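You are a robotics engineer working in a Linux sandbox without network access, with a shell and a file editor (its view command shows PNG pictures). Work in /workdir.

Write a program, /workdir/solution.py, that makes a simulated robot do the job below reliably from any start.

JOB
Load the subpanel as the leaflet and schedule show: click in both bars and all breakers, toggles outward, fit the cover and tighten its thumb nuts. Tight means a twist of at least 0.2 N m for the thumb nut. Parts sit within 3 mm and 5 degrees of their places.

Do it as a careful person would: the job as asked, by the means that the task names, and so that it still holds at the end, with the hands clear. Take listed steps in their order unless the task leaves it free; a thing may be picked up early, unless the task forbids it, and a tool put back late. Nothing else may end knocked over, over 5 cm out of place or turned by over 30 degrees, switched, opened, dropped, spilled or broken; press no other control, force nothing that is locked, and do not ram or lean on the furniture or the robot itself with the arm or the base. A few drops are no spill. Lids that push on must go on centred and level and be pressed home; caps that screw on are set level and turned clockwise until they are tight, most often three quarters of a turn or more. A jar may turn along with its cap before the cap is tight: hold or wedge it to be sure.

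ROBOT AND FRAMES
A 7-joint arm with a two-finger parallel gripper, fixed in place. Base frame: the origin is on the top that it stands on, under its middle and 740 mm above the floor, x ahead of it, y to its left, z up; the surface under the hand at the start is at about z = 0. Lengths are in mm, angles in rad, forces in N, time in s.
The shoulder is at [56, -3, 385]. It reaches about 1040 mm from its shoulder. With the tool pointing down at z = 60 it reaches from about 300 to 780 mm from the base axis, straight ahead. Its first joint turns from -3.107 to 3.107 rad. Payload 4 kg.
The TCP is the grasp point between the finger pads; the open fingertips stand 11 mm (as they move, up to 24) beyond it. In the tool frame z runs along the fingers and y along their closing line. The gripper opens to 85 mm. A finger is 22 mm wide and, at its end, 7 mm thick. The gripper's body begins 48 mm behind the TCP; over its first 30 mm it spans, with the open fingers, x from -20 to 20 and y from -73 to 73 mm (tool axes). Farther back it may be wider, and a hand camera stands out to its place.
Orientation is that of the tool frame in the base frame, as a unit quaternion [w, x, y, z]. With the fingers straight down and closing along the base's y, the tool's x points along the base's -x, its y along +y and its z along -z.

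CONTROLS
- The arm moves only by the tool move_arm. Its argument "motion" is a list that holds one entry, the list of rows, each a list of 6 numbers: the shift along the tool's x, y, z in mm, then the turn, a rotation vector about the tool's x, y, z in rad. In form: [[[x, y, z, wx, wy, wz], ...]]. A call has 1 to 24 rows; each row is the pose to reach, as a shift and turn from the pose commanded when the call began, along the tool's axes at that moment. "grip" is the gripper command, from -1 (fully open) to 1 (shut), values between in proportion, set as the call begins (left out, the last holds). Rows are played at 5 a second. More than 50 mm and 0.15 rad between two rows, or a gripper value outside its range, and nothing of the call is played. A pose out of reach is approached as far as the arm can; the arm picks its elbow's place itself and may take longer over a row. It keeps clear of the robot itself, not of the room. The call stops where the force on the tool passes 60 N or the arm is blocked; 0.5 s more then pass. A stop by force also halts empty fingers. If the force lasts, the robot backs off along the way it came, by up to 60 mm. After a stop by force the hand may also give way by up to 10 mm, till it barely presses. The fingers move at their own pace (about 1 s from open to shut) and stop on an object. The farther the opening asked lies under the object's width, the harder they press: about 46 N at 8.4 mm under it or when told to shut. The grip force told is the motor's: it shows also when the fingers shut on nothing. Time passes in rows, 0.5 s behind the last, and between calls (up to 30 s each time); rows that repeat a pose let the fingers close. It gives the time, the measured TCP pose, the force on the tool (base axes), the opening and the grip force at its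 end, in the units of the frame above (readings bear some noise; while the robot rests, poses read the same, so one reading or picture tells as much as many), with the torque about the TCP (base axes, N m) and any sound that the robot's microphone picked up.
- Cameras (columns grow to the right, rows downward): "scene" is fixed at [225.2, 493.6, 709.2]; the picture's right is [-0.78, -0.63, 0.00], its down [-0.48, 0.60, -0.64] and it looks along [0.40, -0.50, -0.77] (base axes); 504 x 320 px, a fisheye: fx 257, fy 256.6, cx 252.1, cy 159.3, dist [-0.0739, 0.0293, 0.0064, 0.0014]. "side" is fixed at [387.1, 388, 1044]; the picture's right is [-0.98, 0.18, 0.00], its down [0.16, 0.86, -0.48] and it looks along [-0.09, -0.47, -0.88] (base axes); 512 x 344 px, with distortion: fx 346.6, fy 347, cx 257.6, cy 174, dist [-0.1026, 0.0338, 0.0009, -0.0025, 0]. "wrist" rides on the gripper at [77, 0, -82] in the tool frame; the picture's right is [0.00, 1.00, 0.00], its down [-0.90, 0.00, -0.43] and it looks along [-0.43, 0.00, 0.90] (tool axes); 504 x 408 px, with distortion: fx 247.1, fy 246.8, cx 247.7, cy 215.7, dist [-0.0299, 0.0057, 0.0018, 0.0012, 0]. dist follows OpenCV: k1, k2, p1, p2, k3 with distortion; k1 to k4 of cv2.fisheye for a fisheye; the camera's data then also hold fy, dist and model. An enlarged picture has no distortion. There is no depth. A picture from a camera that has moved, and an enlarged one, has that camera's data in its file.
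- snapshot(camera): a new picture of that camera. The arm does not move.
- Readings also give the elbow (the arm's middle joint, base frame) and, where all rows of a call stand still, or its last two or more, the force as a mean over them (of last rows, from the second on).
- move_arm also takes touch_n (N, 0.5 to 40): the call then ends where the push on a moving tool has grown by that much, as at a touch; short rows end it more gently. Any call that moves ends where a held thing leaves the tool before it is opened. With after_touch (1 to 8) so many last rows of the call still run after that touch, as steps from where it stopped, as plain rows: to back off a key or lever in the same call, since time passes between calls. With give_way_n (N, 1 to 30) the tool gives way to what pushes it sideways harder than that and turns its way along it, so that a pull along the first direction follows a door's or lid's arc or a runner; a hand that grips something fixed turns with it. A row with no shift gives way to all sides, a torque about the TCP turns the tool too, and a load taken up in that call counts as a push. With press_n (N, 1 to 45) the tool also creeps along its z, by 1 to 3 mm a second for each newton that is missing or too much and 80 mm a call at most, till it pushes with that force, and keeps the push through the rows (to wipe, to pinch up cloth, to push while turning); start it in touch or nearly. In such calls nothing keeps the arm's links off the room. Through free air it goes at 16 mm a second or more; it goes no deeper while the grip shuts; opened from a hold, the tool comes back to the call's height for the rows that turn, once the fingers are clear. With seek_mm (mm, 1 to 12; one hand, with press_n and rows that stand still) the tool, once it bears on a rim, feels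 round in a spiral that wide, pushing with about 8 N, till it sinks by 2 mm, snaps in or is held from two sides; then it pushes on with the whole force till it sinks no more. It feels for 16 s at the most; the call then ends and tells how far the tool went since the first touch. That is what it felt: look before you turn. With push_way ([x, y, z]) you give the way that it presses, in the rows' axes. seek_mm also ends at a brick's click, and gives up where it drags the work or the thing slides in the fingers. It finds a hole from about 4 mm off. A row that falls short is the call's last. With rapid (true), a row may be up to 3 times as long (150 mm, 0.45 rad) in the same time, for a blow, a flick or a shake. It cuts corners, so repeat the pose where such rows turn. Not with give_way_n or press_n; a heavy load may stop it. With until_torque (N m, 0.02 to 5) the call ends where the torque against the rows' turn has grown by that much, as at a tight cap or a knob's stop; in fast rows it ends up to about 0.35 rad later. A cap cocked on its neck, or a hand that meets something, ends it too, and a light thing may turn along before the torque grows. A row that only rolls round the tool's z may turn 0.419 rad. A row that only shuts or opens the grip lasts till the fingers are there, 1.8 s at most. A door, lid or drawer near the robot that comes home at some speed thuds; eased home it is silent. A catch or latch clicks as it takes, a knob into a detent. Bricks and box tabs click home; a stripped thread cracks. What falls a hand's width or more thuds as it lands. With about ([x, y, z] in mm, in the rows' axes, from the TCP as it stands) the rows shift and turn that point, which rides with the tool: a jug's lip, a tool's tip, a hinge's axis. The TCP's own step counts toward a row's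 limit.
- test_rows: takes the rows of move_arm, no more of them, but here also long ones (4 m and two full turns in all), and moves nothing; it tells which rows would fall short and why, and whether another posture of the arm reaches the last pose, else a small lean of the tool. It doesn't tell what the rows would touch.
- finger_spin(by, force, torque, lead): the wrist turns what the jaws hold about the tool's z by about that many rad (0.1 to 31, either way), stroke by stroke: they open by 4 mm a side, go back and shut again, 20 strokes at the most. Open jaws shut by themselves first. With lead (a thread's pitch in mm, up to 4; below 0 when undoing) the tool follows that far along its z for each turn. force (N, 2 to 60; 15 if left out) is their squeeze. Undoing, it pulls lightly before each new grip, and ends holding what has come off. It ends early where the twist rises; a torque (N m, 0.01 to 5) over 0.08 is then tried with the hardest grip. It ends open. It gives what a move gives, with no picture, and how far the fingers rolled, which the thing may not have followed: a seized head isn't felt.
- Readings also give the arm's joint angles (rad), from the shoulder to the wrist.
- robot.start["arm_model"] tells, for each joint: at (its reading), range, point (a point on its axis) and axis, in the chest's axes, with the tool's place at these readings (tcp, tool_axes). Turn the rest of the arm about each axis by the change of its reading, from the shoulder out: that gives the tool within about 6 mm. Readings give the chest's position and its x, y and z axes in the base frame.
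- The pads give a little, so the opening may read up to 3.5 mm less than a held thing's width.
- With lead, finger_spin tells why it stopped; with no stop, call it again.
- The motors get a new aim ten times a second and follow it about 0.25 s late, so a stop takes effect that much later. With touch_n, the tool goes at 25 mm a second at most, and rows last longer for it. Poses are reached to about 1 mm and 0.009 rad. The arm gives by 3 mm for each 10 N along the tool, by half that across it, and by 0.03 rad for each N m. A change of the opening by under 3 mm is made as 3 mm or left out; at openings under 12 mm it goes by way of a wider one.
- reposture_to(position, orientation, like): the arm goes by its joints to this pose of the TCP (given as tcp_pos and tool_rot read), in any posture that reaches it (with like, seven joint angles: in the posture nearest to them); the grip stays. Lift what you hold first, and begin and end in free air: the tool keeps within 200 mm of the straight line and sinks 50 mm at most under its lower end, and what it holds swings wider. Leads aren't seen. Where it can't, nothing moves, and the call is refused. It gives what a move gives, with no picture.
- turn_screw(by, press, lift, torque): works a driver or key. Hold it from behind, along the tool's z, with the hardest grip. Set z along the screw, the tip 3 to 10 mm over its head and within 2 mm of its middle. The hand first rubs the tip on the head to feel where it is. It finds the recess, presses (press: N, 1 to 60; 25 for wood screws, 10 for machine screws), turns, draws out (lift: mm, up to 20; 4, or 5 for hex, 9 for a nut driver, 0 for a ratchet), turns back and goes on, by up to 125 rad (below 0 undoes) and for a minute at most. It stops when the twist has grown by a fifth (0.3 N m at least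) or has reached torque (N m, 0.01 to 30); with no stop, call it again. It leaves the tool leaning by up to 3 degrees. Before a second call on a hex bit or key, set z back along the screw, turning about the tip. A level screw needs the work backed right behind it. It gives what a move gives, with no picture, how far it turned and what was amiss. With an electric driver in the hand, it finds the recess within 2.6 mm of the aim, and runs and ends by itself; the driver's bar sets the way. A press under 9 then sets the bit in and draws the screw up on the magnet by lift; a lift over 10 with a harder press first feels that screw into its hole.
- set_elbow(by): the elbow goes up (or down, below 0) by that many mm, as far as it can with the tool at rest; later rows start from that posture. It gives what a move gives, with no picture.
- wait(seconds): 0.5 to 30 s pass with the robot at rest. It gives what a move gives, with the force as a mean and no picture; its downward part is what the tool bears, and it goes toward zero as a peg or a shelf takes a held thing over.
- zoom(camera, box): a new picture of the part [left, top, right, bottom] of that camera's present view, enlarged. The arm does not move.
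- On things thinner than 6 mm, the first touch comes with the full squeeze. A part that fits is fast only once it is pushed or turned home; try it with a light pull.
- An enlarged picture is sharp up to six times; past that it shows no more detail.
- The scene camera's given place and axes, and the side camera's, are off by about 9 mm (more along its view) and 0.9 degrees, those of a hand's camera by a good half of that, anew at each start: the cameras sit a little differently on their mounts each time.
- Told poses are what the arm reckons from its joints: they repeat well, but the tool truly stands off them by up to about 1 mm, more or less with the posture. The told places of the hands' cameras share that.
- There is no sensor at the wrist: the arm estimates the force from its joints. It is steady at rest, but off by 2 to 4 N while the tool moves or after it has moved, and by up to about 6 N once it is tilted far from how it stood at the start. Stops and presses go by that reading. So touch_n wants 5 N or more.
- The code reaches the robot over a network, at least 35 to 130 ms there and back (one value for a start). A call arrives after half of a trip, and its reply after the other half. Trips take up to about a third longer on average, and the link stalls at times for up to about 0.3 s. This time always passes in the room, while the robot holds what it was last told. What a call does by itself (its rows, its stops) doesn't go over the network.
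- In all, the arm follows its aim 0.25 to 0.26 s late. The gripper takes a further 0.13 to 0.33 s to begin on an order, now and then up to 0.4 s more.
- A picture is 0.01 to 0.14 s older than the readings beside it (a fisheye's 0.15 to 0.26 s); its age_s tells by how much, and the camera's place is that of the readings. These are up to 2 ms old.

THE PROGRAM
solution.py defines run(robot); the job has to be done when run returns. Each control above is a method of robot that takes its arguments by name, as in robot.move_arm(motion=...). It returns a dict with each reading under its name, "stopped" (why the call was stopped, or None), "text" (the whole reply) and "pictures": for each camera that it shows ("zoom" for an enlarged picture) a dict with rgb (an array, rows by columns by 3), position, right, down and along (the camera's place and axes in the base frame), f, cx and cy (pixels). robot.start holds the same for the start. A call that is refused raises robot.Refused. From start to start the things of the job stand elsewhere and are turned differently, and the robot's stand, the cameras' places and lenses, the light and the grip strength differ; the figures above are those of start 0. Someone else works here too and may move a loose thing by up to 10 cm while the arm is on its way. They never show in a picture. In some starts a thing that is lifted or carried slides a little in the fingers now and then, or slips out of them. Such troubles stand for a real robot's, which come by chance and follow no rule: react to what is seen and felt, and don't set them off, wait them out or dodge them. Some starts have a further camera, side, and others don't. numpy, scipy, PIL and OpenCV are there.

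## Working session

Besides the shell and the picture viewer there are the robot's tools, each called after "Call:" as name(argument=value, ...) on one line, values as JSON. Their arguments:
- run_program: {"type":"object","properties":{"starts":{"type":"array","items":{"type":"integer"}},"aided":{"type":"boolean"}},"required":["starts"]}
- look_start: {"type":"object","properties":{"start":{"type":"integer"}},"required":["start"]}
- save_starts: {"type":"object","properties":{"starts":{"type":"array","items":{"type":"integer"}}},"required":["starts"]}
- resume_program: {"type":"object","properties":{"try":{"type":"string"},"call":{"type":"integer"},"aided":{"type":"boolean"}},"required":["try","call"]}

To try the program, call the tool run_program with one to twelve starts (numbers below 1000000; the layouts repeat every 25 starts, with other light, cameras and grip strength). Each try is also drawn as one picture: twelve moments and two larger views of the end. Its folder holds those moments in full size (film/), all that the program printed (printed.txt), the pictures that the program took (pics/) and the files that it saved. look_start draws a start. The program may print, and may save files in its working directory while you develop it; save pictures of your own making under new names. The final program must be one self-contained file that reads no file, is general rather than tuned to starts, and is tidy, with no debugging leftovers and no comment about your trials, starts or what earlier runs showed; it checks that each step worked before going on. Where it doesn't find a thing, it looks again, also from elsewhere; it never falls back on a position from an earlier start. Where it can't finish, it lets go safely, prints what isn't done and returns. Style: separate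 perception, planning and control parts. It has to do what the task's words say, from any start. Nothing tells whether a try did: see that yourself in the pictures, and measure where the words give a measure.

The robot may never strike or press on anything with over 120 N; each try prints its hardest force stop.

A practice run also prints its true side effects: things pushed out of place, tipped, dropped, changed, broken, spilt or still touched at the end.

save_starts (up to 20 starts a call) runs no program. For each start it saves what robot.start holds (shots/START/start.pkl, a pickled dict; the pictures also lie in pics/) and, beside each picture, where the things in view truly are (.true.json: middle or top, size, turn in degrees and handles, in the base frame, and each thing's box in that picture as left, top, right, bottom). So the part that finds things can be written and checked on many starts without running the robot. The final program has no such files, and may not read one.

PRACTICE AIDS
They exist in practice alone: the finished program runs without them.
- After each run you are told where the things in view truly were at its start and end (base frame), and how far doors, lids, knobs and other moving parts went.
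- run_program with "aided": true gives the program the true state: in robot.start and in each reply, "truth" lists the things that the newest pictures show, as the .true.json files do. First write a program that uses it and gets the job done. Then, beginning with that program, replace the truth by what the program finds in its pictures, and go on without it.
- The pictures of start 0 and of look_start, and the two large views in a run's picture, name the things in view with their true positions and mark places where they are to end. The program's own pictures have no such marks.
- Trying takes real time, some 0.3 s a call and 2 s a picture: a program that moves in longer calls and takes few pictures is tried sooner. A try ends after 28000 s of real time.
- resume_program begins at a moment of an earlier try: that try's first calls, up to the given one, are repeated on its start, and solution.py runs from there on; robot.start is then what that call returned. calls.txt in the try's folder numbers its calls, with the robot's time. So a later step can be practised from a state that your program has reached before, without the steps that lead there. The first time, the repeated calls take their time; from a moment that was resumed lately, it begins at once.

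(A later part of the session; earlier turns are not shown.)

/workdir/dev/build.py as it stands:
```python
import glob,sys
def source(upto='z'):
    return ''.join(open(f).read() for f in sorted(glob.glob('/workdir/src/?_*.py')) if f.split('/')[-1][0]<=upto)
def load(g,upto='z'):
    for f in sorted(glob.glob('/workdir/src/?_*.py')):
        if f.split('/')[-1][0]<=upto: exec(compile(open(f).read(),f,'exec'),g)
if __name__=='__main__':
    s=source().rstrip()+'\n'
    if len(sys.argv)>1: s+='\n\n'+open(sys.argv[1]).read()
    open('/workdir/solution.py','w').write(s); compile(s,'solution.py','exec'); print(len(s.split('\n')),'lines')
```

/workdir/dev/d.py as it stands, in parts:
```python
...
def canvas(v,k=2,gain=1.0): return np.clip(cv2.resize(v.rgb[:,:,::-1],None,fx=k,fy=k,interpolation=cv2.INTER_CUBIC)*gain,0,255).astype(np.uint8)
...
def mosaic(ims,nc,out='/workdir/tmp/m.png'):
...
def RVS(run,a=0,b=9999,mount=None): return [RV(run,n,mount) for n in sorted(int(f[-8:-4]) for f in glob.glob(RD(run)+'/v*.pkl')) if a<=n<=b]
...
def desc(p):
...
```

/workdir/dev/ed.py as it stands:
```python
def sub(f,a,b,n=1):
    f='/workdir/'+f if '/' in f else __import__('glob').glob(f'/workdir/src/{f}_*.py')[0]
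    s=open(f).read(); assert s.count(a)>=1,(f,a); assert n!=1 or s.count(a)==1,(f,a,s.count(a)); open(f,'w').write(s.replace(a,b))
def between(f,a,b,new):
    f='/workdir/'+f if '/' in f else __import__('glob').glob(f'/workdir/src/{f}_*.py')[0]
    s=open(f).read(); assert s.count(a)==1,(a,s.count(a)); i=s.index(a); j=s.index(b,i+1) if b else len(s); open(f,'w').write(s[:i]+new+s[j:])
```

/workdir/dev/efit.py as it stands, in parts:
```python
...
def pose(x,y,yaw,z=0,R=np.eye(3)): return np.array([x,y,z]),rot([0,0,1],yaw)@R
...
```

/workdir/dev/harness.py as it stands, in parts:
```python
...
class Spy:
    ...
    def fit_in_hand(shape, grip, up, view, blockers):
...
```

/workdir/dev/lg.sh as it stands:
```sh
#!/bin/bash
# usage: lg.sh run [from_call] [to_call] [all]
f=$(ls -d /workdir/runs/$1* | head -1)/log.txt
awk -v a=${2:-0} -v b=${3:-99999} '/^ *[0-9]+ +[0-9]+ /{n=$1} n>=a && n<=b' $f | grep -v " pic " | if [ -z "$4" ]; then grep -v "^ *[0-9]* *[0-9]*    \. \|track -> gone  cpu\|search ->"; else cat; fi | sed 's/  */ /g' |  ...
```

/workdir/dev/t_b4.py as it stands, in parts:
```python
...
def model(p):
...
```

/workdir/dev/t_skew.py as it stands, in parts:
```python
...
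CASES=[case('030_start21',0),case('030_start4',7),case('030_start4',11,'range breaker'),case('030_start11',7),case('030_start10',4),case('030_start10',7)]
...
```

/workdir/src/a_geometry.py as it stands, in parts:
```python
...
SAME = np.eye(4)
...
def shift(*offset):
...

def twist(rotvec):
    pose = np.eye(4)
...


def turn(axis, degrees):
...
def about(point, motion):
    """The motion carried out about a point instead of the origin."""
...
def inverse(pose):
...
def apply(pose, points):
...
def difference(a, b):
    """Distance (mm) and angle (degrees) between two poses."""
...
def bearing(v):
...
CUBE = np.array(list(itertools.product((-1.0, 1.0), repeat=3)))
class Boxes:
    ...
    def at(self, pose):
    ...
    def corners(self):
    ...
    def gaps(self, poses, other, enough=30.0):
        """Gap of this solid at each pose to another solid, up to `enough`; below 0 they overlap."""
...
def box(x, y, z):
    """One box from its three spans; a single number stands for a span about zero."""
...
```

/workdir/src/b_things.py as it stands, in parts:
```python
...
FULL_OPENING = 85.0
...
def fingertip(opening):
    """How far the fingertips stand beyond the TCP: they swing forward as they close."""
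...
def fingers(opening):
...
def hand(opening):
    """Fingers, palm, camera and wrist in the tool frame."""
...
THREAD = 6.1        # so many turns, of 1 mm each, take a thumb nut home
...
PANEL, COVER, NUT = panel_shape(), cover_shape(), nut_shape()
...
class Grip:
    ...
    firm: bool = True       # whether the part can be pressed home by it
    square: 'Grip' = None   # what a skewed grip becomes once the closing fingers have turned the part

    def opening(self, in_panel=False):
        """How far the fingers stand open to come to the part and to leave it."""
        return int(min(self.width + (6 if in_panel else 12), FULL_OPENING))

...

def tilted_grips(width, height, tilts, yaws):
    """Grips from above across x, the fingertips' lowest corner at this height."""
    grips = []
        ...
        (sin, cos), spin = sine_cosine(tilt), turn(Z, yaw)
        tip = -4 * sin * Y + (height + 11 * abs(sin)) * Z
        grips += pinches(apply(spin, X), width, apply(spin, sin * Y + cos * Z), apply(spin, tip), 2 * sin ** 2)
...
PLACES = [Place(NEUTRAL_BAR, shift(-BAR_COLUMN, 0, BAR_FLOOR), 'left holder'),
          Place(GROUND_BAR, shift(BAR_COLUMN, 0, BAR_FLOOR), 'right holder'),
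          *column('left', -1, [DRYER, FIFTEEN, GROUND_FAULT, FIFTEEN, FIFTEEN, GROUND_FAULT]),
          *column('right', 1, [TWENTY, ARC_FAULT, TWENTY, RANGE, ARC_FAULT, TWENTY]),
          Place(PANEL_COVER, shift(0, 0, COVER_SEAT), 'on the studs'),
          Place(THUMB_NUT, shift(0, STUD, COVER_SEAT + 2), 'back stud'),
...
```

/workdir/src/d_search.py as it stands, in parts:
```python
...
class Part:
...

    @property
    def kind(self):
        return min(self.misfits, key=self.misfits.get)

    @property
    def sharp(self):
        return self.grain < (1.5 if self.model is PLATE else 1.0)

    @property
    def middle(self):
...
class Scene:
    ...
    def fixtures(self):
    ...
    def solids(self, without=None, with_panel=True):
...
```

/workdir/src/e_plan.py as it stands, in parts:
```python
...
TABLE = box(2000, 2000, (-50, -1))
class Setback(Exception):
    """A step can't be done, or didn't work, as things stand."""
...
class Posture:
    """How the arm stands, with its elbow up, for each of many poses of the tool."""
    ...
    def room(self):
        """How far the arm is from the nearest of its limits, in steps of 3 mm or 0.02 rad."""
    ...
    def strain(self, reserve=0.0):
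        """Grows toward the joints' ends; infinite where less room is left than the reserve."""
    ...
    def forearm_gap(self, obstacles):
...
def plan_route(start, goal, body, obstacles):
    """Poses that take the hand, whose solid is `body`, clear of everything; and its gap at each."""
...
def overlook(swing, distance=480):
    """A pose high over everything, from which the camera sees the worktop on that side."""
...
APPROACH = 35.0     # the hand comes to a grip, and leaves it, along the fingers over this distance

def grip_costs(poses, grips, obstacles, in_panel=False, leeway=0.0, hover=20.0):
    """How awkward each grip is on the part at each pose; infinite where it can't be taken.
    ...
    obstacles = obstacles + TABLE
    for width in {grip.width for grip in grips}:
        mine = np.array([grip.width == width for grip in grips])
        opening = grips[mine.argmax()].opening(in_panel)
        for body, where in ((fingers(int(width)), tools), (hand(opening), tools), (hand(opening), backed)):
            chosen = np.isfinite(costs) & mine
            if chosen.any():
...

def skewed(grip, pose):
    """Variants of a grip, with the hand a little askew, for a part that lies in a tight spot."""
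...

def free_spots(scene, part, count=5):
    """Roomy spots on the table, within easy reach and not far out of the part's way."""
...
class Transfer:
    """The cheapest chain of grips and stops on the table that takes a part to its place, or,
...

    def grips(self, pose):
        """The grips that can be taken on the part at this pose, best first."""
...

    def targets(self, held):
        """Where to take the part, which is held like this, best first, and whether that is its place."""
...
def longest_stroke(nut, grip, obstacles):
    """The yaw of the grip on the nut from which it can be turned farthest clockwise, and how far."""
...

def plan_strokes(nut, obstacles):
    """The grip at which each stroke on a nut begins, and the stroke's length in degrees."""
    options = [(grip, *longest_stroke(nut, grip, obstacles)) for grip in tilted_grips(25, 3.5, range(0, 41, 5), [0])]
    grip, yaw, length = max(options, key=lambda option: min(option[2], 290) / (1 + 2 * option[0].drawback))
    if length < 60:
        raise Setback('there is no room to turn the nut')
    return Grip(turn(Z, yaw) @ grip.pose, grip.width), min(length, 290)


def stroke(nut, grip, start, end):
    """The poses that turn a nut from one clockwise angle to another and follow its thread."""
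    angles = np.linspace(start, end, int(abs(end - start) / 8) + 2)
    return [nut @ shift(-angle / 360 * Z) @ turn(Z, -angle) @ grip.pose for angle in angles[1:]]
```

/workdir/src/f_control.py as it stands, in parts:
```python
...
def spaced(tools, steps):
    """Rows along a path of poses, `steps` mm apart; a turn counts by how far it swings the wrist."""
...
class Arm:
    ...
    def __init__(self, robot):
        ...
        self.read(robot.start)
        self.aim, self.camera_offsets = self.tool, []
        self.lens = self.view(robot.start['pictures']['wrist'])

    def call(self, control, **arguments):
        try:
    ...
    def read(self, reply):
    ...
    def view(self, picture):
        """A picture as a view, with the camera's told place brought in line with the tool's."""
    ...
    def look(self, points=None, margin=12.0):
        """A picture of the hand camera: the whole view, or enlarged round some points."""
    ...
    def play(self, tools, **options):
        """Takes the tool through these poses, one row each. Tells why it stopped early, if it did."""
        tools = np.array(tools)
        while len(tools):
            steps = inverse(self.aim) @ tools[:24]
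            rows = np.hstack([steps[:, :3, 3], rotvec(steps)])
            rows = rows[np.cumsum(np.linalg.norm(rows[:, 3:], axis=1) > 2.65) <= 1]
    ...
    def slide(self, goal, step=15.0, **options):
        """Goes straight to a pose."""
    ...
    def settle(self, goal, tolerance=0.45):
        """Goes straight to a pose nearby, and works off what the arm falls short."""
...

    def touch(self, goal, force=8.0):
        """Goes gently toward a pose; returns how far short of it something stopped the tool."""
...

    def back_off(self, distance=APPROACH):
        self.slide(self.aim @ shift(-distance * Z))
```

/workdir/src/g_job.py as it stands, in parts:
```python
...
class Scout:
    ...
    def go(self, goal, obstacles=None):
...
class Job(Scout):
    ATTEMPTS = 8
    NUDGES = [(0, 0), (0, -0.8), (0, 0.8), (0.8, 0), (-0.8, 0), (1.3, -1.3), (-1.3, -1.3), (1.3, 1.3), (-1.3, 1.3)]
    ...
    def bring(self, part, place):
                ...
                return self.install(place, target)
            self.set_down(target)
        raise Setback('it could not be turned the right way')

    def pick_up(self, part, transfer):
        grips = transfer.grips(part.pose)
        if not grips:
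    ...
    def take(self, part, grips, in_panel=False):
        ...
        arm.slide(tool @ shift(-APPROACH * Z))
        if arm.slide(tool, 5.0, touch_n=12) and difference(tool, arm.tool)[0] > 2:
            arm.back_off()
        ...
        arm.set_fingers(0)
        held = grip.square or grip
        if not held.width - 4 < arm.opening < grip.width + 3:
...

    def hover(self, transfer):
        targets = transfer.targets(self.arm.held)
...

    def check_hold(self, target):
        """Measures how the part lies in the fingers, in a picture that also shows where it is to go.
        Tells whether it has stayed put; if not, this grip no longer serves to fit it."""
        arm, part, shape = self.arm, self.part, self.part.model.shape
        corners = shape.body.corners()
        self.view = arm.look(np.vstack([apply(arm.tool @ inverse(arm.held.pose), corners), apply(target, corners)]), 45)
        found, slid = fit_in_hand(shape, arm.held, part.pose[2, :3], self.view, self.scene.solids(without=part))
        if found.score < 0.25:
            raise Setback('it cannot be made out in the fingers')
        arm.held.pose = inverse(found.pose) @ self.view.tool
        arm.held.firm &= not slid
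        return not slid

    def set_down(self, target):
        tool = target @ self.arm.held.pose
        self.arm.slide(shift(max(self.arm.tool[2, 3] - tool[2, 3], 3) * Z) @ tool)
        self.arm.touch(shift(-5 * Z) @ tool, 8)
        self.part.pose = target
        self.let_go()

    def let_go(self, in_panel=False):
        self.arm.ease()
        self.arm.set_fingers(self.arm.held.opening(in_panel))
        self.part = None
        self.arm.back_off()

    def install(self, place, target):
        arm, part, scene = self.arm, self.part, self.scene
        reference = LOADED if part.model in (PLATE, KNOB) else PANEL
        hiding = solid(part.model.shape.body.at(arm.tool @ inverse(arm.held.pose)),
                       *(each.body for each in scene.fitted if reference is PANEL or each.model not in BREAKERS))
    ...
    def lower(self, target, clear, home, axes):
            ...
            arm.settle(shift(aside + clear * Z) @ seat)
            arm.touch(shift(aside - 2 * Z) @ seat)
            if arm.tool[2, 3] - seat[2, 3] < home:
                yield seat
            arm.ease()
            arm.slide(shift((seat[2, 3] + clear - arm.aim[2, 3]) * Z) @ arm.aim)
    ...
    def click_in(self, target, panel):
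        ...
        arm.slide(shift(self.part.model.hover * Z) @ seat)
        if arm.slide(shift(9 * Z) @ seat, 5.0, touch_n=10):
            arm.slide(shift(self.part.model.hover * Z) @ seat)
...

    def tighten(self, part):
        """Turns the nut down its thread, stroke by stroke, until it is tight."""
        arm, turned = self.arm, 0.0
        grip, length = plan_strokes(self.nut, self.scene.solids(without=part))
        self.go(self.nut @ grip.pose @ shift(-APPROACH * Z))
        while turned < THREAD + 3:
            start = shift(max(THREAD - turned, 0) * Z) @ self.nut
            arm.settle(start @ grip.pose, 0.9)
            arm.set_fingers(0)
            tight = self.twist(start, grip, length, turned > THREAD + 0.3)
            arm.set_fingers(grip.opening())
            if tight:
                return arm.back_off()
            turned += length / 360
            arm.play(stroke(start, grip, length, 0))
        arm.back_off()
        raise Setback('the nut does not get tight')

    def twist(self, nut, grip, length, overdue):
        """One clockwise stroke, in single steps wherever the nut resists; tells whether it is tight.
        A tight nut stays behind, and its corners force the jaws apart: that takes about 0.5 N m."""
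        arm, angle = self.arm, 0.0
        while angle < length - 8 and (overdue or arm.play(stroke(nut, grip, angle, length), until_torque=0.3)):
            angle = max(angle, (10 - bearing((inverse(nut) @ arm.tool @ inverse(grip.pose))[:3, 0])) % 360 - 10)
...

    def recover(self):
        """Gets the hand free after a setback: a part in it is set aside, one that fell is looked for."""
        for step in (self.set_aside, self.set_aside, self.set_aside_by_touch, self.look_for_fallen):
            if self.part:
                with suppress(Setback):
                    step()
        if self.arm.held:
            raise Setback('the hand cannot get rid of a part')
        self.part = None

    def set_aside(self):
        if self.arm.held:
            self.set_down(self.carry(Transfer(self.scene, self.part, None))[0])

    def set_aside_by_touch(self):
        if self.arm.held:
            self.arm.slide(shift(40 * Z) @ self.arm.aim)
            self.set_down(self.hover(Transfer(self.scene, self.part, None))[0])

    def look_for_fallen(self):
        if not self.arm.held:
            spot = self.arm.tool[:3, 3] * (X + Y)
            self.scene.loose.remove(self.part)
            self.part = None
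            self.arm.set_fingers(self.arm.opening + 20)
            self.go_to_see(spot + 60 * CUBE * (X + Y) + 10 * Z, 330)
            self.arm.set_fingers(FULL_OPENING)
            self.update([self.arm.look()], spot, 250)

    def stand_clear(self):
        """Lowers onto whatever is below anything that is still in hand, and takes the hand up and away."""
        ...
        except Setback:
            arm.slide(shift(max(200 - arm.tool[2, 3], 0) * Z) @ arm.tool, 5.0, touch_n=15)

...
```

```bash
cd /workdir && cp -r src src_031 && cat > /tmp/e.py <<'E'
exec(open('/workdir/dev/ed.py').read())
# ---- grips
sub('b', """    square: 'Grip' = None   # what a skewed grip becomes once the closing fingers have turned the part
""", """    play: float = 0.0       # how much wider the part may come to lie askew between the pads
""")
sub('b', "return int(min(self.width + (6 if in_panel else 12), FULL_OPENING))",
         "return int(min(self.width + max(6 if in_panel else 12, self.play + 7), FULL_OPENING))")
sub('b', "tip = -4 * sin * Y + (height + 11 * abs(sin)) * Z", "tip = -np.clip(lead * sin, -7, 7) * Y + (height + 11 * abs(sin)) * Z")
sub('b', '''def tilted_grips(width, height, tilts, yaws):
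    """Grips from above across x, the fingertips' lowest corner at this height."""''',
'''def tilted_grips(width, height, tilts, yaws, lead=4):
    """Grips from above across x, the fingertips' lowest corner at this height. The more they are tilted,
    the farther past the middle they reach, by `lead`."""''')
sub('e', """    for width in {grip.width for grip in grips}:
        mine = np.array([grip.width == width for grip in grips])
        opening = grips[mine.argmax()].opening(in_panel)
        for body, where in ((fingers(int(width)), tools), (hand(opening), tools), (hand(opening), backed)):
""", """    for width, opening, mine in by_size(grips, in_panel):
        for body, where in ((fingers(width), tools), (hand(opening), tools), (hand(opening), backed)):
""")
sub('e', "def grip_costs(", '''def by_size(grips, in_panel=False):
    """Each width and opening that occurs among some grips, and which of them have it."""
    sizes = np.array([(int(grip.width), grip.opening(in_panel)) for grip in grips])
    return [(*size, (sizes == size).all(1)) for size in np.unique(sizes, axis=0).tolist()]


def grip_costs(''')
between('e', "def skewed(grip, pose):", "def free_spots", '''def makeshift(grip, pose):
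    """A grip as it is, less deep, or a little askew, and clear of the table: ways out of a tight spot."""
    skews = [(X, angle) for angle in range(-14, 15, 7)] + [(Z, angle) for angle in (-24, -16, -8, 8, 16, 24)]
    for (axis, angle), back in itertools.product(skews, (0, 5)):
        tool = grip.pose @ about((fingertip(grip.width) - 7) * Z, turn(axis, angle)) @ shift(-back * Z)
        variant = Grip(tool, grip.width, grip.drawback + abs(angle) / 20 + back / 10, False, 2 + abs(angle) / 2)
        rise = 1.5 - (fingers(variant.opening()) + fingers(int(grip.width))).at(pose @ tool).corners()[:, 2].min()
        if rise < 5.5:
            yield replace(variant, pose=shift(max(rise, 0) * pose[2, :3]) @ tool)


def take_hold(grips, body):
    """Tells for each grip whether the open fingers pass a solid, and both pads then find it."""
    tools, sound = np.array([grip.pose for grip in grips]), np.zeros(len(grips), bool)
    for width, opening, mine in by_size(grips):
        pad = box(9, (width / 2 - 6, width / 2), (fingertip(width) - 30, fingertip(width) - 4))
        sound[mine] = ((fingers(opening).gaps(tools[mine], body) > 1) & (pad.gaps(tools[mine], body) < -1.5)
                       & (pad.at(turn(Z, 180)).gaps(tools[mine], body) < -1.5))
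    return sound


''')
between('e', "    def grips(self, pose):", "    def targets(self, held):", '''    def grips(self, part):
        """The grips that can be taken on the part as it lies, best first."""
        grips = list(self.model.grips)
        costs = grip_costs(part.pose, grips, self.obstacles)[0] + (np.inf if part.lodged else self.once_held)
        if np.isfinite(costs).sum() < 3:
            by_stop = (self.costs + self.remaining[:, None])[len(self.goals):].min(0, initial=np.inf)
            others, later = zip(*[(variant, cost + 2) for grip, cost in zip(grips, by_stop)
                                  for variant in makeshift(grip, part.pose)])
            later = np.where(take_hold(others, self.model.shape.body), later, np.inf)
            grips, costs = grips + list(others), np.r_[costs, grip_costs(part.pose, others, self.obstacles)[0] + later]
        return [grips[k] for k in np.argsort(costs) if np.isfinite(costs[k])]

''')
sub('d', """    @property
    def middle(self):
        return apply(self.pose, self.model.shape.middle)
""", """    @property
    def lodged(self):
        \"\"\"Whether it lies on or against something, and not flat on the table.\"\"\"
        return abs(self.pose[2, :3]).max() < 0.999 or self.body.corners()[:, 2].min() > 3.5

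    @property
    def middle(self):
        return apply(self.pose, self.model.shape.middle)
""")
# ---- nuts
between('e', "def plan_strokes(nut, obstacles):", "def stroke(", '''def plan_strokes(nut, obstacles):
    """The grip at which each stroke on a nut begins, and the stroke's length in degrees. That is a little
    short of a multiple of the nut's flats, so that the next stroke finds them square to the jaws."""
    grips = tilted_grips(25, 6, range(0, 41, 5), [0], lead=19)
    options = [(grip, *longest_stroke(nut, grip, obstacles)) for grip in grips]
    grip, yaw, length = max(options, key=lambda option: min(option[2], 270) / (1 + 2 * option[0].drawback))
    if length < 40:
        raise Setback('there is no room to turn the nut')
    return Grip(turn(Z, yaw) @ grip.pose, grip.width), min((length + 5) // 45, 6) * 45 - 5


''')
# ---- arm
sub('f', """        self.aim, self.camera_offsets = self.tool, []
""", """        self.aim, self.camera_offsets = self.tool, []
        self.asked = self.opening           # the opening last commanded
        self.idle = self.force              # the force as it read before the latest touch
""")
sub('f', """        tools = np.array(tools)
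        while len(tools):
            steps""", """        while len(tools):
            tools = np.array([*spaced([self.aim, tools[0]], 48), *tools[1:]])
            steps""")
between('f', "    def touch(self, goal, force=8.0):", "    def back_off(", '''    def touch(self, goal, force=8.0, step=3.0):
        """Goes gently toward a pose; tells whether something stopped the tool well short of it."""
        self.idle = self.force
        return bool(self.slide(goal, step, touch_n=force)) and difference(goal, self.tool)[0] > 2

    def press(self, force, **options):
        """Pushes straight down with this force."""
        self.play([self.aim] * 5, press_n=force, push_way=(-self.aim[2, :3]).tolist(), **options)

    def ease(self):
        """Takes back what the arm has given under a push, so that it rests without strain."""
        before = np.inf
        while 6 < (strain := np.linalg.norm(self.force - self.idle)) < 0.8 * before:
            before = strain
            self.slide(self.aim @ shift((self.force - self.idle) @ self.tool[:3, :3] / self.STIFFNESS))
        self.aim = self.tool

    def set_fingers(self, opening):
        self.held = None
        if max(abs(opening - self.opening), abs(opening - self.asked)) > 2:
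            self.play([self.aim], grip=float(1 - 2 * opening / FULL_OPENING))
            self.asked = opening

''')
# ---- job
sub('g', "ATTEMPTS = 8", "ATTEMPTS = 12")
sub('g', """            self.set_down(target)
        raise Setback('it could not be turned the right way')""", """            unsure = self.arm.held.play
            self.set_down(target)
            if unsure:
                part = self.find(place.kind)
        raise Setback('it could not be turned the right way')""")
sub('g', "grips = transfer.grips(part.pose)", "grips = transfer.grips(part)")
sub('g', "        if arm.slide(tool, 5.0, touch_n=12) and difference(tool, arm.tool)[0] > 2:", "        if arm.touch(tool, 12, 5.0):")
between('g', "        held = grip.square or grip", "    def hover(self, transfer):", '''        if not grip.width - 4 < arm.opening < grip.width + grip.play + 3:
            arm.set_fingers(grip.opening(in_panel))
            arm.back_off()
            raise Setback('the fingers did not close on it as they should')
        self.failed.pop()
        taken = inverse(part.pose) @ arm.tool
        self.part, arm.held = part, replace(grip, pose=shift(taken[:3, 3] - grip.pose[:3, 3]) @ grip.pose)

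    def carry(self, transfer):
        """Takes the part to hover over its next stop; returns that, and whether it is the part's place."""
        for _ in range(4):
            target, is_place = self.hover(transfer)
            if self.arm.held.play or self.check_hold(target):
                return target, is_place
        raise Setback('it keeps sliding in the fingers')

''')
between('g', "    def check_hold(self, target):", "    def let_go(", '''    def check_hold(self, target):
        """Measures how the part lies in the fingers, and tells whether it has stayed put; if not, this grip
        no longer serves to fit it. What lies behind it can mislead, so bad news gets a second look."""
        arm = self.arm
        found, slid = self.measure_hold(target)
        if slid or found.score < 0.3:
            self.go_to_first([shift(apply(turn(Z, bearing(target[:3, 0]) + angle), [9, 11, 14])) @ arm.aim
                              for angle in range(0, 360, 90)] + [arm.aim])
            found, slid = self.measure_hold(target)
        if found.score < 0.25:
            raise Setback('it cannot be made out in the fingers')
        arm.held.pose = inverse(found.pose) @ self.view.tool
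        arm.held.firm &= not slid
        return not slid

    def measure_hold(self, target):
        """Fits the part in hand to a picture that also shows where it is to go."""
        arm, part, shape = self.arm, self.part, self.part.model.shape
        poses = (arm.tool @ inverse(arm.held.pose), target)
        self.view = arm.look(np.vstack([shape.body.at(pose).corners() for pose in poses]), 45)
        return fit_in_hand(shape, arm.held, part.pose[2, :3], self.view, self.scene.solids(without=part))

    def set_down(self, target):
        tool = target @ self.arm.held.pose
        self.arm.slide(shift(max(self.arm.tool[2, 3] - tool[2, 3], 3) * Z) @ tool)
        self.arm.touch(shift(-12 * Z) @ tool)
        self.part.pose = target
        self.let_go()

''')
sub('g', "        if arm.slide(shift(9 * Z) @ seat, 5.0, touch_n=10):", "        if arm.touch(shift(9 * Z) @ seat, 10, 5.0):")
sub('g', """            arm.touch(shift(aside - 2 * Z) @ seat)
""", """            arm.touch(shift(aside - 2 * Z) @ seat)
            if arm.tool[2, 3] - seat[2, 3] >= home:
                arm.press(10, seek_mm=3)
""")
between('g', "    def tighten(self, part):", "    def twist(", '''    def tighten(self, part):
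        """Turns the nut down its thread, stroke by stroke, until it is tight."""
        arm, turned = self.arm, 0.0
        grip, length = plan_strokes(self.nut, self.scene.solids(without=part))
        self.go(self.nut @ grip.pose @ shift(-APPROACH * Z))
        try:
            while turned < THREAD + 6:
                start = shift(max(THREAD - turned, 0) * Z) @ self.nut
                arm.settle(start @ grip.pose, 0.9)
                arm.set_fingers(0)
                if arm.opening < grip.width - 4:
                    raise Setback('the nut is not on its stud')
                if self.twist(start, grip, length, turned > THREAD + 0.3):
                    return
                turned += length / 360
                arm.set_fingers(grip.opening())
                arm.play(stroke(start, grip, length, 0))
            raise Setback('the nut does not get tight')
        finally:
            arm.set_fingers(grip.opening())
            arm.back_off()

''')
between('g', "    def recover(self):", "    def look_for_fallen(self):", '''    def recover(self):
        """Gets the hand free after a setback: a part in it is set aside, one that fell is looked for."""
        for attempt in range(3):
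            if self.arm.held:
                with suppress(Setback):
                    self.set_aside(by_touch=attempt > 0)
        if self.arm.held:
            raise Setback('the hand cannot get rid of a part')
        if self.part:
            with suppress(Setback):
                self.look_for_fallen()

    def set_aside(self, by_touch):
        transfer = Transfer(self.scene, self.part, None)
        if by_touch:
            self.arm.touch(shift(40 * Z) @ self.arm.aim, 20, 5.0)
        self.set_down((self.hover if by_touch else self.carry)(transfer)[0])

''')
between('g', "    def look_for_fallen(self):", "    def stand_clear(self):", '''    def look_for_fallen(self):
        spot = self.arm.tool[:3, 3] * (X + Y)
        self.scene.loose.remove(self.part)
        self.part = None
        self.arm.set_fingers(self.arm.opening + 20)
        self.go_to_see(spot + 60 * CUBE * (X + Y) + 10 * Z, 330)
        self.arm.set_fingers(FULL_OPENING)
        self.update([self.arm.look()], spot, 250)

''')
sub('g', "arm.slide(shift(max(200 - arm.tool[2, 3], 0) * Z) @ arm.tool, 5.0, touch_n=15)", "arm.touch(shift(max(200 - arm.tool[2, 3], 0) * Z) @ arm.tool, 15, 5.0)")
E
python /tmp/e.py && cat > dev/t_skew2.py <<'E'
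from t_skew import *
from t_plan import chain
for (sc,p),k in zip(CASES,(0,7,11,7,4,7)):
    t=time.time(); tr=Transfer(sc,p,PLACES[k]); G=tr.grips(p); print(desc(p),len(G),[(g.width,g.play,round(g.drawback,1)) for g in G[:3]],round(time.time()-t,1))
    if not G: continue
    g=G[0]; print('  ',tr.targets(g)[0][1], len(tr.targets(g)), 'tilt', round(np.degrees(np.arccos(-(p.pose@g.pose)[2,2]))))
    try: r=plan_route(overlook(0),p.pose@g.pose@shift(-APPROACH*Z),hand(g.opening()),sc.solids()); print('   route',len(r))
    except Setback as e: print(e)
    h=g; body=hand(int(h.width))+p.model.shape.body.at(inverse(h.pose))
    try: r=plan_route(shift(20*Z)@p.pose@g.pose,shift(25*Z)@tr.targets(h)[0][0]@h.pose,body,sc.solids(p)); print('   route',len(r))
    except Setback as e: print(e)
E
cat dev/t_plan.py; python dev/t_skew2.py
```

```text
from d import *
from t_scene import NAMES
B=pickle.load(open('tmp/big.pkl','rb'))
def truth_scene(s,flip=0):
    sc=Scene(None); sc.panel=true_pose(s,'subpanel'); sc.boards={LEAFLET:B[s]['leaf'] if s in B else sc.panel@shift(0,215,0),SCHEDULE_BOARD:sc.panel@shift(-375,272,0)}
    for t in truth_things(s):
        if t['name'] not in NAMES: continue
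        k=NAMES[t['name']]; m=k.model; r=m.rests(m.lying)[0 if t["tilt"]<45 else 1 if m in BARS else 1+flip]
        yaw=t['yaw']+(180*flip if m in BARS else 0)
        sc.loose.append(Part(m,shift(*t['centre'][:2],0)@turn(Z,yaw)@r,1,{k:0}))
    return sc
def chain(tr,pose):
    out=[]
    for i in range(5):
        g=tr.grips(pose)
        if not g: return out+['FAIL'],pose
        g=g[0]; p,last=tr.targets(g)[0]; t=lambda T:int(round(np.degrees(np.arccos(-(T@g.pose)[2,2]))))
        out.append(f"{g.width:.0f}:{t(pose)}>{t(p)}"); pose=p
        if last: return out,pose
if __name__=='__main__':
  for s in (list(map(int,sys.argv[1:])) or range(25)):
    sc=truth_scene(s); out=[]; t0=time.time()
    for pl in PLACES:
        if pl.kind is THUMB_NUT: sc.loose.append(Part(KNOB,sc.panel@shift(400,180,0),1,{THUMB_NUT:0}))
        c=[p for p in sc.loose if p.kind is pl.kind]
        if not c: out.append('-'); continue
        p=min(c,key=lambda p:grip_costs(p.pose,p.model.grips,sc.solids(p)).min()); tr=Transfer(sc,p,pl); ch,pose=chain(tr,p.pose); out.append(','.join(map(str,ch)))
        sc.loose.remove(p); p.pose=tr.goals[0]; sc.fitted.append(p)
    print(s,round(time.time()-t0),' '.join(out))
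<neutral b [288 -52   7] -x s=0.56 g=1.4 scr=0.0> 74 [(18, 5.5, np.float64(0.4)), (18, 9.0, np.float64(0.8)), (18, 5.5, np.float64(0.9))] 1.5
   False 39 tilt 17
   route 1
   route 3
<ground fa [480 241  12] -y s=0.52 g=1.4 mis=0.15/0.58> 0 [] 0.8
<range bre [494 778  25] +y s=1.00 g=inf> 14 [(44, 9.0, 1.9), (44, 5.5, 1.5), (44, 9.0, 1.9)] 0.8
   False 23 tilt 33
   route 2
   route 2
<ground fa [184 111  12] -y s=0.44 g=1.3 mis=0.12/0.41> 26 [(44, 0.0, 1.2), (42, 9.0, np.float64(0.8)), (42, 9.0, np.float64(0.8))] 0.8
   False 44 tilt 15
   route 2
   route 2
<ground fa [141 356  12] -y s=0.40 g=1.3 mis=0.21/0.37> 8 [(42, 0.0, np.float64(0.3)), (42, 0.0, np.float64(0.1)), (76, 0.0, 0.8)] 0.6
   False 31 tilt 30
   route 1
   route 3
<ground fa [ 87 262  12] -y s=0.42 g=1.4 mis=0.23/0.54> 3 [(44, 0.0, 1.2), (44, 0.0, 1.2), (44, 0.0, 1.2)] 0.5
   False 46 tilt 15
   route 2
   route 1
```

```bash
cd /workdir && cat > /tmp/t.py <<'E'
import sys; sys.path.insert(0,'/workdir/dev')
from d import *
ims=[]
for v in RVS('031_start29',503,543):
    if v.n in (506,510,521,529,535,538,539): ims.append(canvas(v,1)); print(v.n)
mosaic(ims[:6],3)
v=RVS('031_start29',503,543)[-1]; sc=v.scene
p=min(sc.loose,key=lambda p:np.linalg.norm(p.middle-[480,241,12])); print(desc(p)); L=inverse(sc.panel)@p.pose; print(L.round(2)); print(p.body.at(inverse(sc.panel)).corners().min(0),p.body.at(inverse(sc.panel)).corners().max(0))
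print([ (inverse(sc.panel)@b)[:3,3] for b in sc.boards.values()])
for q in sc.loose:
    if q is not p and p.body.gaps(SAME,q.body)[0]<30: print(desc(q),p.body.gaps(SAME,q.body))
tr=Transfer(sc,p,PLACES[7]); G=tr.grips(p); print(len(G))
oth=[x for g in p.model.grips for x in makeshift(g,p.pose)]; c=grip_costs(p.pose,oth,tr.obstacles)[0]; th=take_hold(oth,p.model.shape.body)
print(len(oth),np.isfinite(c).sum(),th.sum())
for k in np.argsort(c)[:10]:
    g=oth[k]; T=p.pose@g.pose; print(c[k].round(1),g.width,g.play,th[k],(inverse(sc.panel)@T)[:3,2],(inverse(sc.panel)@T)[:3,1],fingers(g.opening()).gaps(g.pose,p.model.shape.body))
E
python /tmp/t.py; W=170 dev/lg.sh 031_start29 532 545 all | cut -c1-110
```

```text
506
510
521
529
535
538
<ground fa [481 232  12] -y s=0.81 g=0.3 mis=0.07/0.35>
[[ -0.93   0.     0.36   8.37]
 [ -0.36  -0.    -0.93 203.19]
 [  0.    -1.     0.    12.4 ]
 [  0.     0.     0.     1.  ]]
[-27.11 134.72  -0.  ] [ 59.61 216.79  24.8 ]
[array([  2.27, 217.24,  -0.  ]), array([-353.99,  258.54,    0.  ])]
0
1144 13 754
1.8 42 14.0 False [ 0. -0. -1.] [ 1.   -0.05  0.  ] [-13.21]
2.2 42 14.0 False [ 0. -0. -1.] [-1.    0.05 -0.  ] [-13.21]
2.3 42 14.0 False [ 0. -0. -1.] [ 1.   -0.05  0.  ] [-12.21]
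2.3 42 10.0 False [ 0.09 -0.24 -0.97] [-0.99 -0.1  -0.07] [-7.51]
2.3 42 14.0 False [ 0.09 -0.24 -0.97] [-0.99  0.04 -0.11] [-11.43]
2.6 42 14.0 False [ 0.09 -0.24 -0.97] [-0.99  0.04 -0.11] [-12.73]
2.6 76 10.0 False [ 0. -0. -1.] [-1.   -0.09 -0.  ] [-0.18]
2.7 42 14.0 False [ 0. -0. -1.] [-1.    0.05 -0.  ] [-12.21]
2.8 76 10.0 False [ 0. -0. -1.] [-1.   -0.09 -0.  ] [-0.18]
2.9 76 14.0 False [ 0. -0. -1.] [-1.    0.05 -0.  ] [-2.79]
 532 973 . 3 p [474.5 230.2 82.4] F [ 3.5 0.1 -1.8] Tz -0.32 op 63.2 q [ 0.4 1. -0.2 1.4 0.1 1. 2.5] el 617
 532 973 SETBACK the fingers met something
 532 973 PRINT ground fault breaker, left column, place 6: the fingers met something; trying again
 532 973 recover 
 532 973 inspect <ground fa [482 233 12] -y s=0.83 g=0.3 mis=0.09/0.36>
 533 976 . 11 p [497.1 187.6 171.3] F [ 0.8 0.8 -0.4] Tz -0.11 op 63.2 q [ 0.1 0.7 -0.1 1.7 -0.3 0.8 1.9] el 7
 535 976 track -> gone cpu=0.0
 535 976 search -> 10 cpu=0.7
 535 976 inspect -> <ground fa [481 232 12] -y s=0.81 g=0.3 mis=0.07/0.35> cpu=0.8
 535 976 pick_up <ground fa [481 232 12] -y s=0.81 g=0.3 mis=0.07/0.35>
 536 979 . 1 grip=-1.0 p [496.8 188. 170.5] F [ 0.2 0.6 -1. ] Tz -0.07 op 85.2 q [ 0.1 0.7 -0.1 1.7 -0.3 0.8 1
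 537 982 . 13 p [488.7 234.8 51.4] F [0.5 0.6 1.1] Tz 0.05 op 85.2 q [ 0.4 0.9 -0.1 1.7 0.2 0.5 2.6] el 634
 538 982 fit take s=0.70 seen=0.46 [ 0.9 0.1 -0.9 0. -0.1 0. ]
 539 983 . 1 p [489.7 235. 52.7] F [0.1 0. 0.7] Tz -0.04 op 85.2 q [ 0.4 0.9 -0.1 1.7 0.2 0.5 2.6] el 634
 540 985 . 8 touch_n=12 p [489.4 235.5 16.8] F [1.5 0.8 0.8] Tz -0.02 op 85.2 q [ 0.4 1. -0.1 1.7 0.2 0.4 2.5]
 541 986 . 1 p [489.4 235.6 17.1] F [1. 0.8 1. ] Tz -0.02 op 85.2 q [ 0.4 1. -0.1 1.7 0.2 0.4 2.5] el 609
 542 988 . 1 grip=1.0 p [489.5 235.4 17.9] F [0.9 0.1 0.1] Tz -0.08 op 82.8 q [ 0.4 1. -0.1 1.7 0.2 0.5 2.5] e
 543 989 . 3 p [489.8 235.2 37.8] F [ 0.5 -0.3 -1.9] Tz -0.23 op 82.8 q [ 0.4 1. -0.1 1.7 0.2 0.5 2.5] el 624
 543 989 pick_up -> w=76 tilt=0 cpu=0.2
 543 989 noroute
 543 989 noroute
 543 989 noroute
 543 989 noroute
 543 989 noroute
 543 989 noroute
 543 989 noroute
 543 989 noroute
 543 989 noroute
 543 989 noroute
 543 989 SETBACK the hand cannot get there
 543 989 PRINT ground fault breaker, left column, place 6: the hand cannot get there; trying again
 543 989 recover 
 543 989 noroute
 543 989 noroute
 543 989 noroute
 543 989 noroute
 543 989 noroute
 543 989 noroute
 543 989 noroute
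 543 989 noroute
 543 989 noroute
 543 989 noroute
 543 989 SETBACK the hand cannot get there
 543 989 noroute
 543 989 noroute
 543 989 noroute
 543 989 noroute
 543 989 noroute
 543 989 noroute
 543 989 noroute
 543 989 noroute
 543 989 noroute
 543 989 noroute
 543 989 SETBACK the hand cannot get there
 544 997 . 3 p [489.9 235.9 77.3] F [ 1.8 0.9 -1.3] Tz -0.13 op 82.8 q [ 0.4 0.9 -0.1 1.7 0.2 0.6 2.6] el 651
 545 1003 . 21 p [543.1 35.6 235.9] F [1. 0.4 0.2] Tz -0.17 op 82.5 q [ 0.3 0.6 0.4 1.6 -0.3 1. 1.2] el 728
```

View /workdir/tmp/m.png

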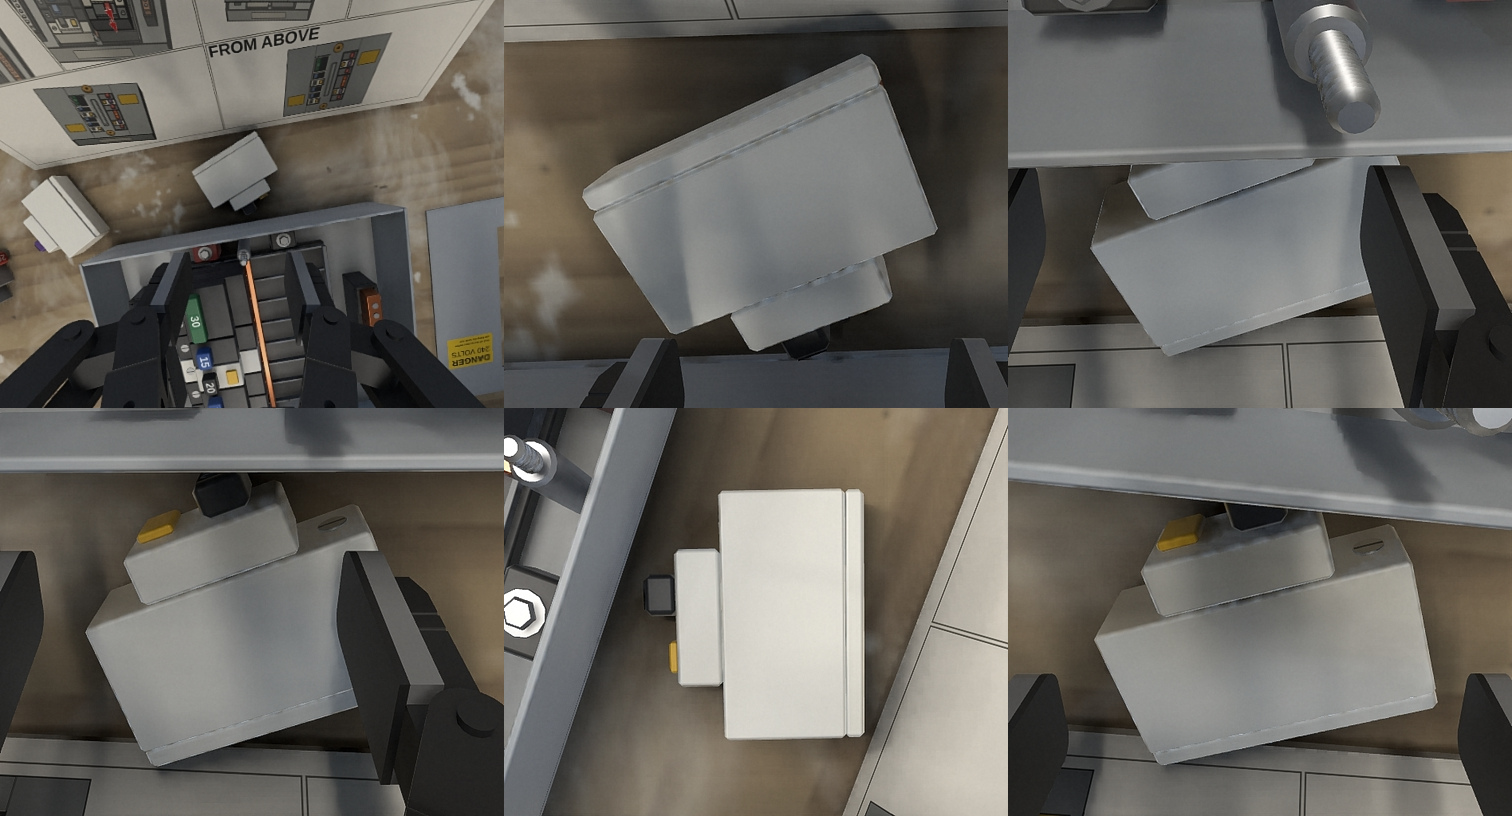

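```bash
cd /workdir && cat > /tmp/t.py <<'E'
import sys; sys.path.insert(0,'/workdir/dev')
from d import *
v=RVS('031_start29',503,543)[-1]; sc=v.scene
p=min(sc.loose,key=lambda p:np.linalg.norm(p.middle-[480,241,12])); obs=sc.solids(p)
for g in p.model.grips:
    T=p.pose@g.pose
    if T[2,2]>-0.8: continue
    H=hand(g.opening()); gaps=[H[k:k+1].gaps(T,obs+TABLE)[0] for k in range(len(H))]; P=Posture(T)
    print(g.width,(inverse(sc.panel)@T)[:3,2],'room',P.room.round(),'roll',P.roll.round(1),'panel',H.gaps(T,PANEL.body.at(sc.panel)).round(1),'leaf',H.gaps(T,sc.fixtures()).round(1),'box',np.argmin(gaps),'fore',P.forearm_gap(obs).round())
E
python /tmp/t.py
```

```text
42 [-0.18  0.47 -0.87] room [-30.] roll [-0.2] panel [-15.9] leaf [30.] box 4 fore [178.]
42 [-0.18  0.47 -0.87] room [-30.] roll [2.9] panel [-15.9] leaf [30.] box 11 fore [178.]
76 [-0.18  0.47 -0.87] room [-27.] roll [-0.2] panel [-13.8] leaf [18.1] box 12 fore [183.]
76 [-0.18  0.47 -0.87] room [-27.] roll [3.] panel [-13.8] leaf [18.1] box 5 fore [183.]
42 [-0.09  0.24 -0.97] room [-7.] roll [-0.2] panel [-18.4] leaf [30.] box 10 fore [216.]
42 [-0.09  0.24 -0.97] room [-9.] roll [3.] panel [-18.4] leaf [30.] box 3 fore [216.]
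76 [-0.09  0.24 -0.97] room [-3.] roll [-0.1] panel [-0.8] leaf [16.] box 12 fore [204.]
76 [-0.09  0.24 -0.97] room [-10.] roll [3.] panel [-0.8] leaf [16.] box 5 fore [204.]
42 [ 0. -0. -1.] room [19.] roll [-0.1] panel [-9.7] leaf [15.3] box 12 fore [176.]
42 [ 0. -0. -1.] room [-10.] roll [3.] panel [-9.7] leaf [30.] box 5 fore [176.]
76 [ 0. -0. -1.] room [22.] roll [-0.1] panel [14.] leaf [-13.5] box 17 fore [147.]
76 [ 0. -0. -1.] room [-11.] roll [3.] panel [12.4] leaf [13.9] box 0 fore [147.]
42 [ 0.09 -0.24 -0.97] room [41.] roll [-0.1] panel [-2.7] leaf [-9.8] box 17 fore [107.]
42 [ 0.09 -0.24 -0.97] room [-13.] roll [3.] panel [-2.7] leaf [30.] box 3 fore [107.]
76 [ 0.09 -0.24 -0.97] room [44.] roll [-0.1] panel [26.2] leaf [-41.5] box 17 fore [75.]
76 [ 0.09 -0.24 -0.97] room [-13.] roll [3.] panel [25.6] leaf [13.2] box 0 fore [75.]
76 [ 0.18 -0.47 -0.87] room [21.] roll [-0.1] panel [28.9] leaf [-27.5] box 18 fore [-3.]
76 [ 0.18 -0.47 -0.87] room [-13.] roll [3.] panel [28.9] leaf [-10.5] box 16 fore [-3.]
44 [ 0. -0. -1.] room [23.] roll [1.5] panel [6.5] leaf [-9.9] box 0 fore [137.]
44 [ 0. -0. -1.] room [23.] roll [-1.6] panel [6.5] leaf [-9.9] box 7 fore [137.]
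44 [-0.24 -0.09 -0.97] room [24.] roll [1.6] panel [12.6] leaf [-13.6] box 3 fore [106.]
44 [-0.24 -0.09 -0.97] room [24.] roll [-1.5] panel [12.6] leaf [-13.6] box 10 fore [106.]
44 [-0.47 -0.18 -0.87] room [15.] roll [1.7] panel [16.9] leaf [-19.] box 3 fore [66.]
44 [-0.47 -0.18 -0.87] room [28.] roll [-1.4] panel [16.9] leaf [-24.1] box 17 fore [66.]
44 [ 0. -0. -1.] room [24.] roll [1.4] panel [-16.] leaf [12.2] box 10 fore [158.]
44 [ 0. -0. -1.] room [24.] roll [-1.8] panel [-16.] leaf [12.2] box 3 fore [158.]
44 [ 0.24  0.09 -0.97] room [30.] roll [1.3] panel [-17.3] leaf [14.2] box 10 fore [180.]
44 [ 0.24  0.09 -0.97] room [27.] roll [-1.9] panel [-17.3] leaf [14.2] box 3 fore [180.]
44 [ 0.47  0.18 -0.87] room [38.] roll [1.2] panel [-25.7] leaf [16.9] box 17 fore [182.]
44 [ 0.47  0.18 -0.87] room [15.] roll [-1.9] panel [-12.8] leaf [16.9] box 3 fore [182.]
```

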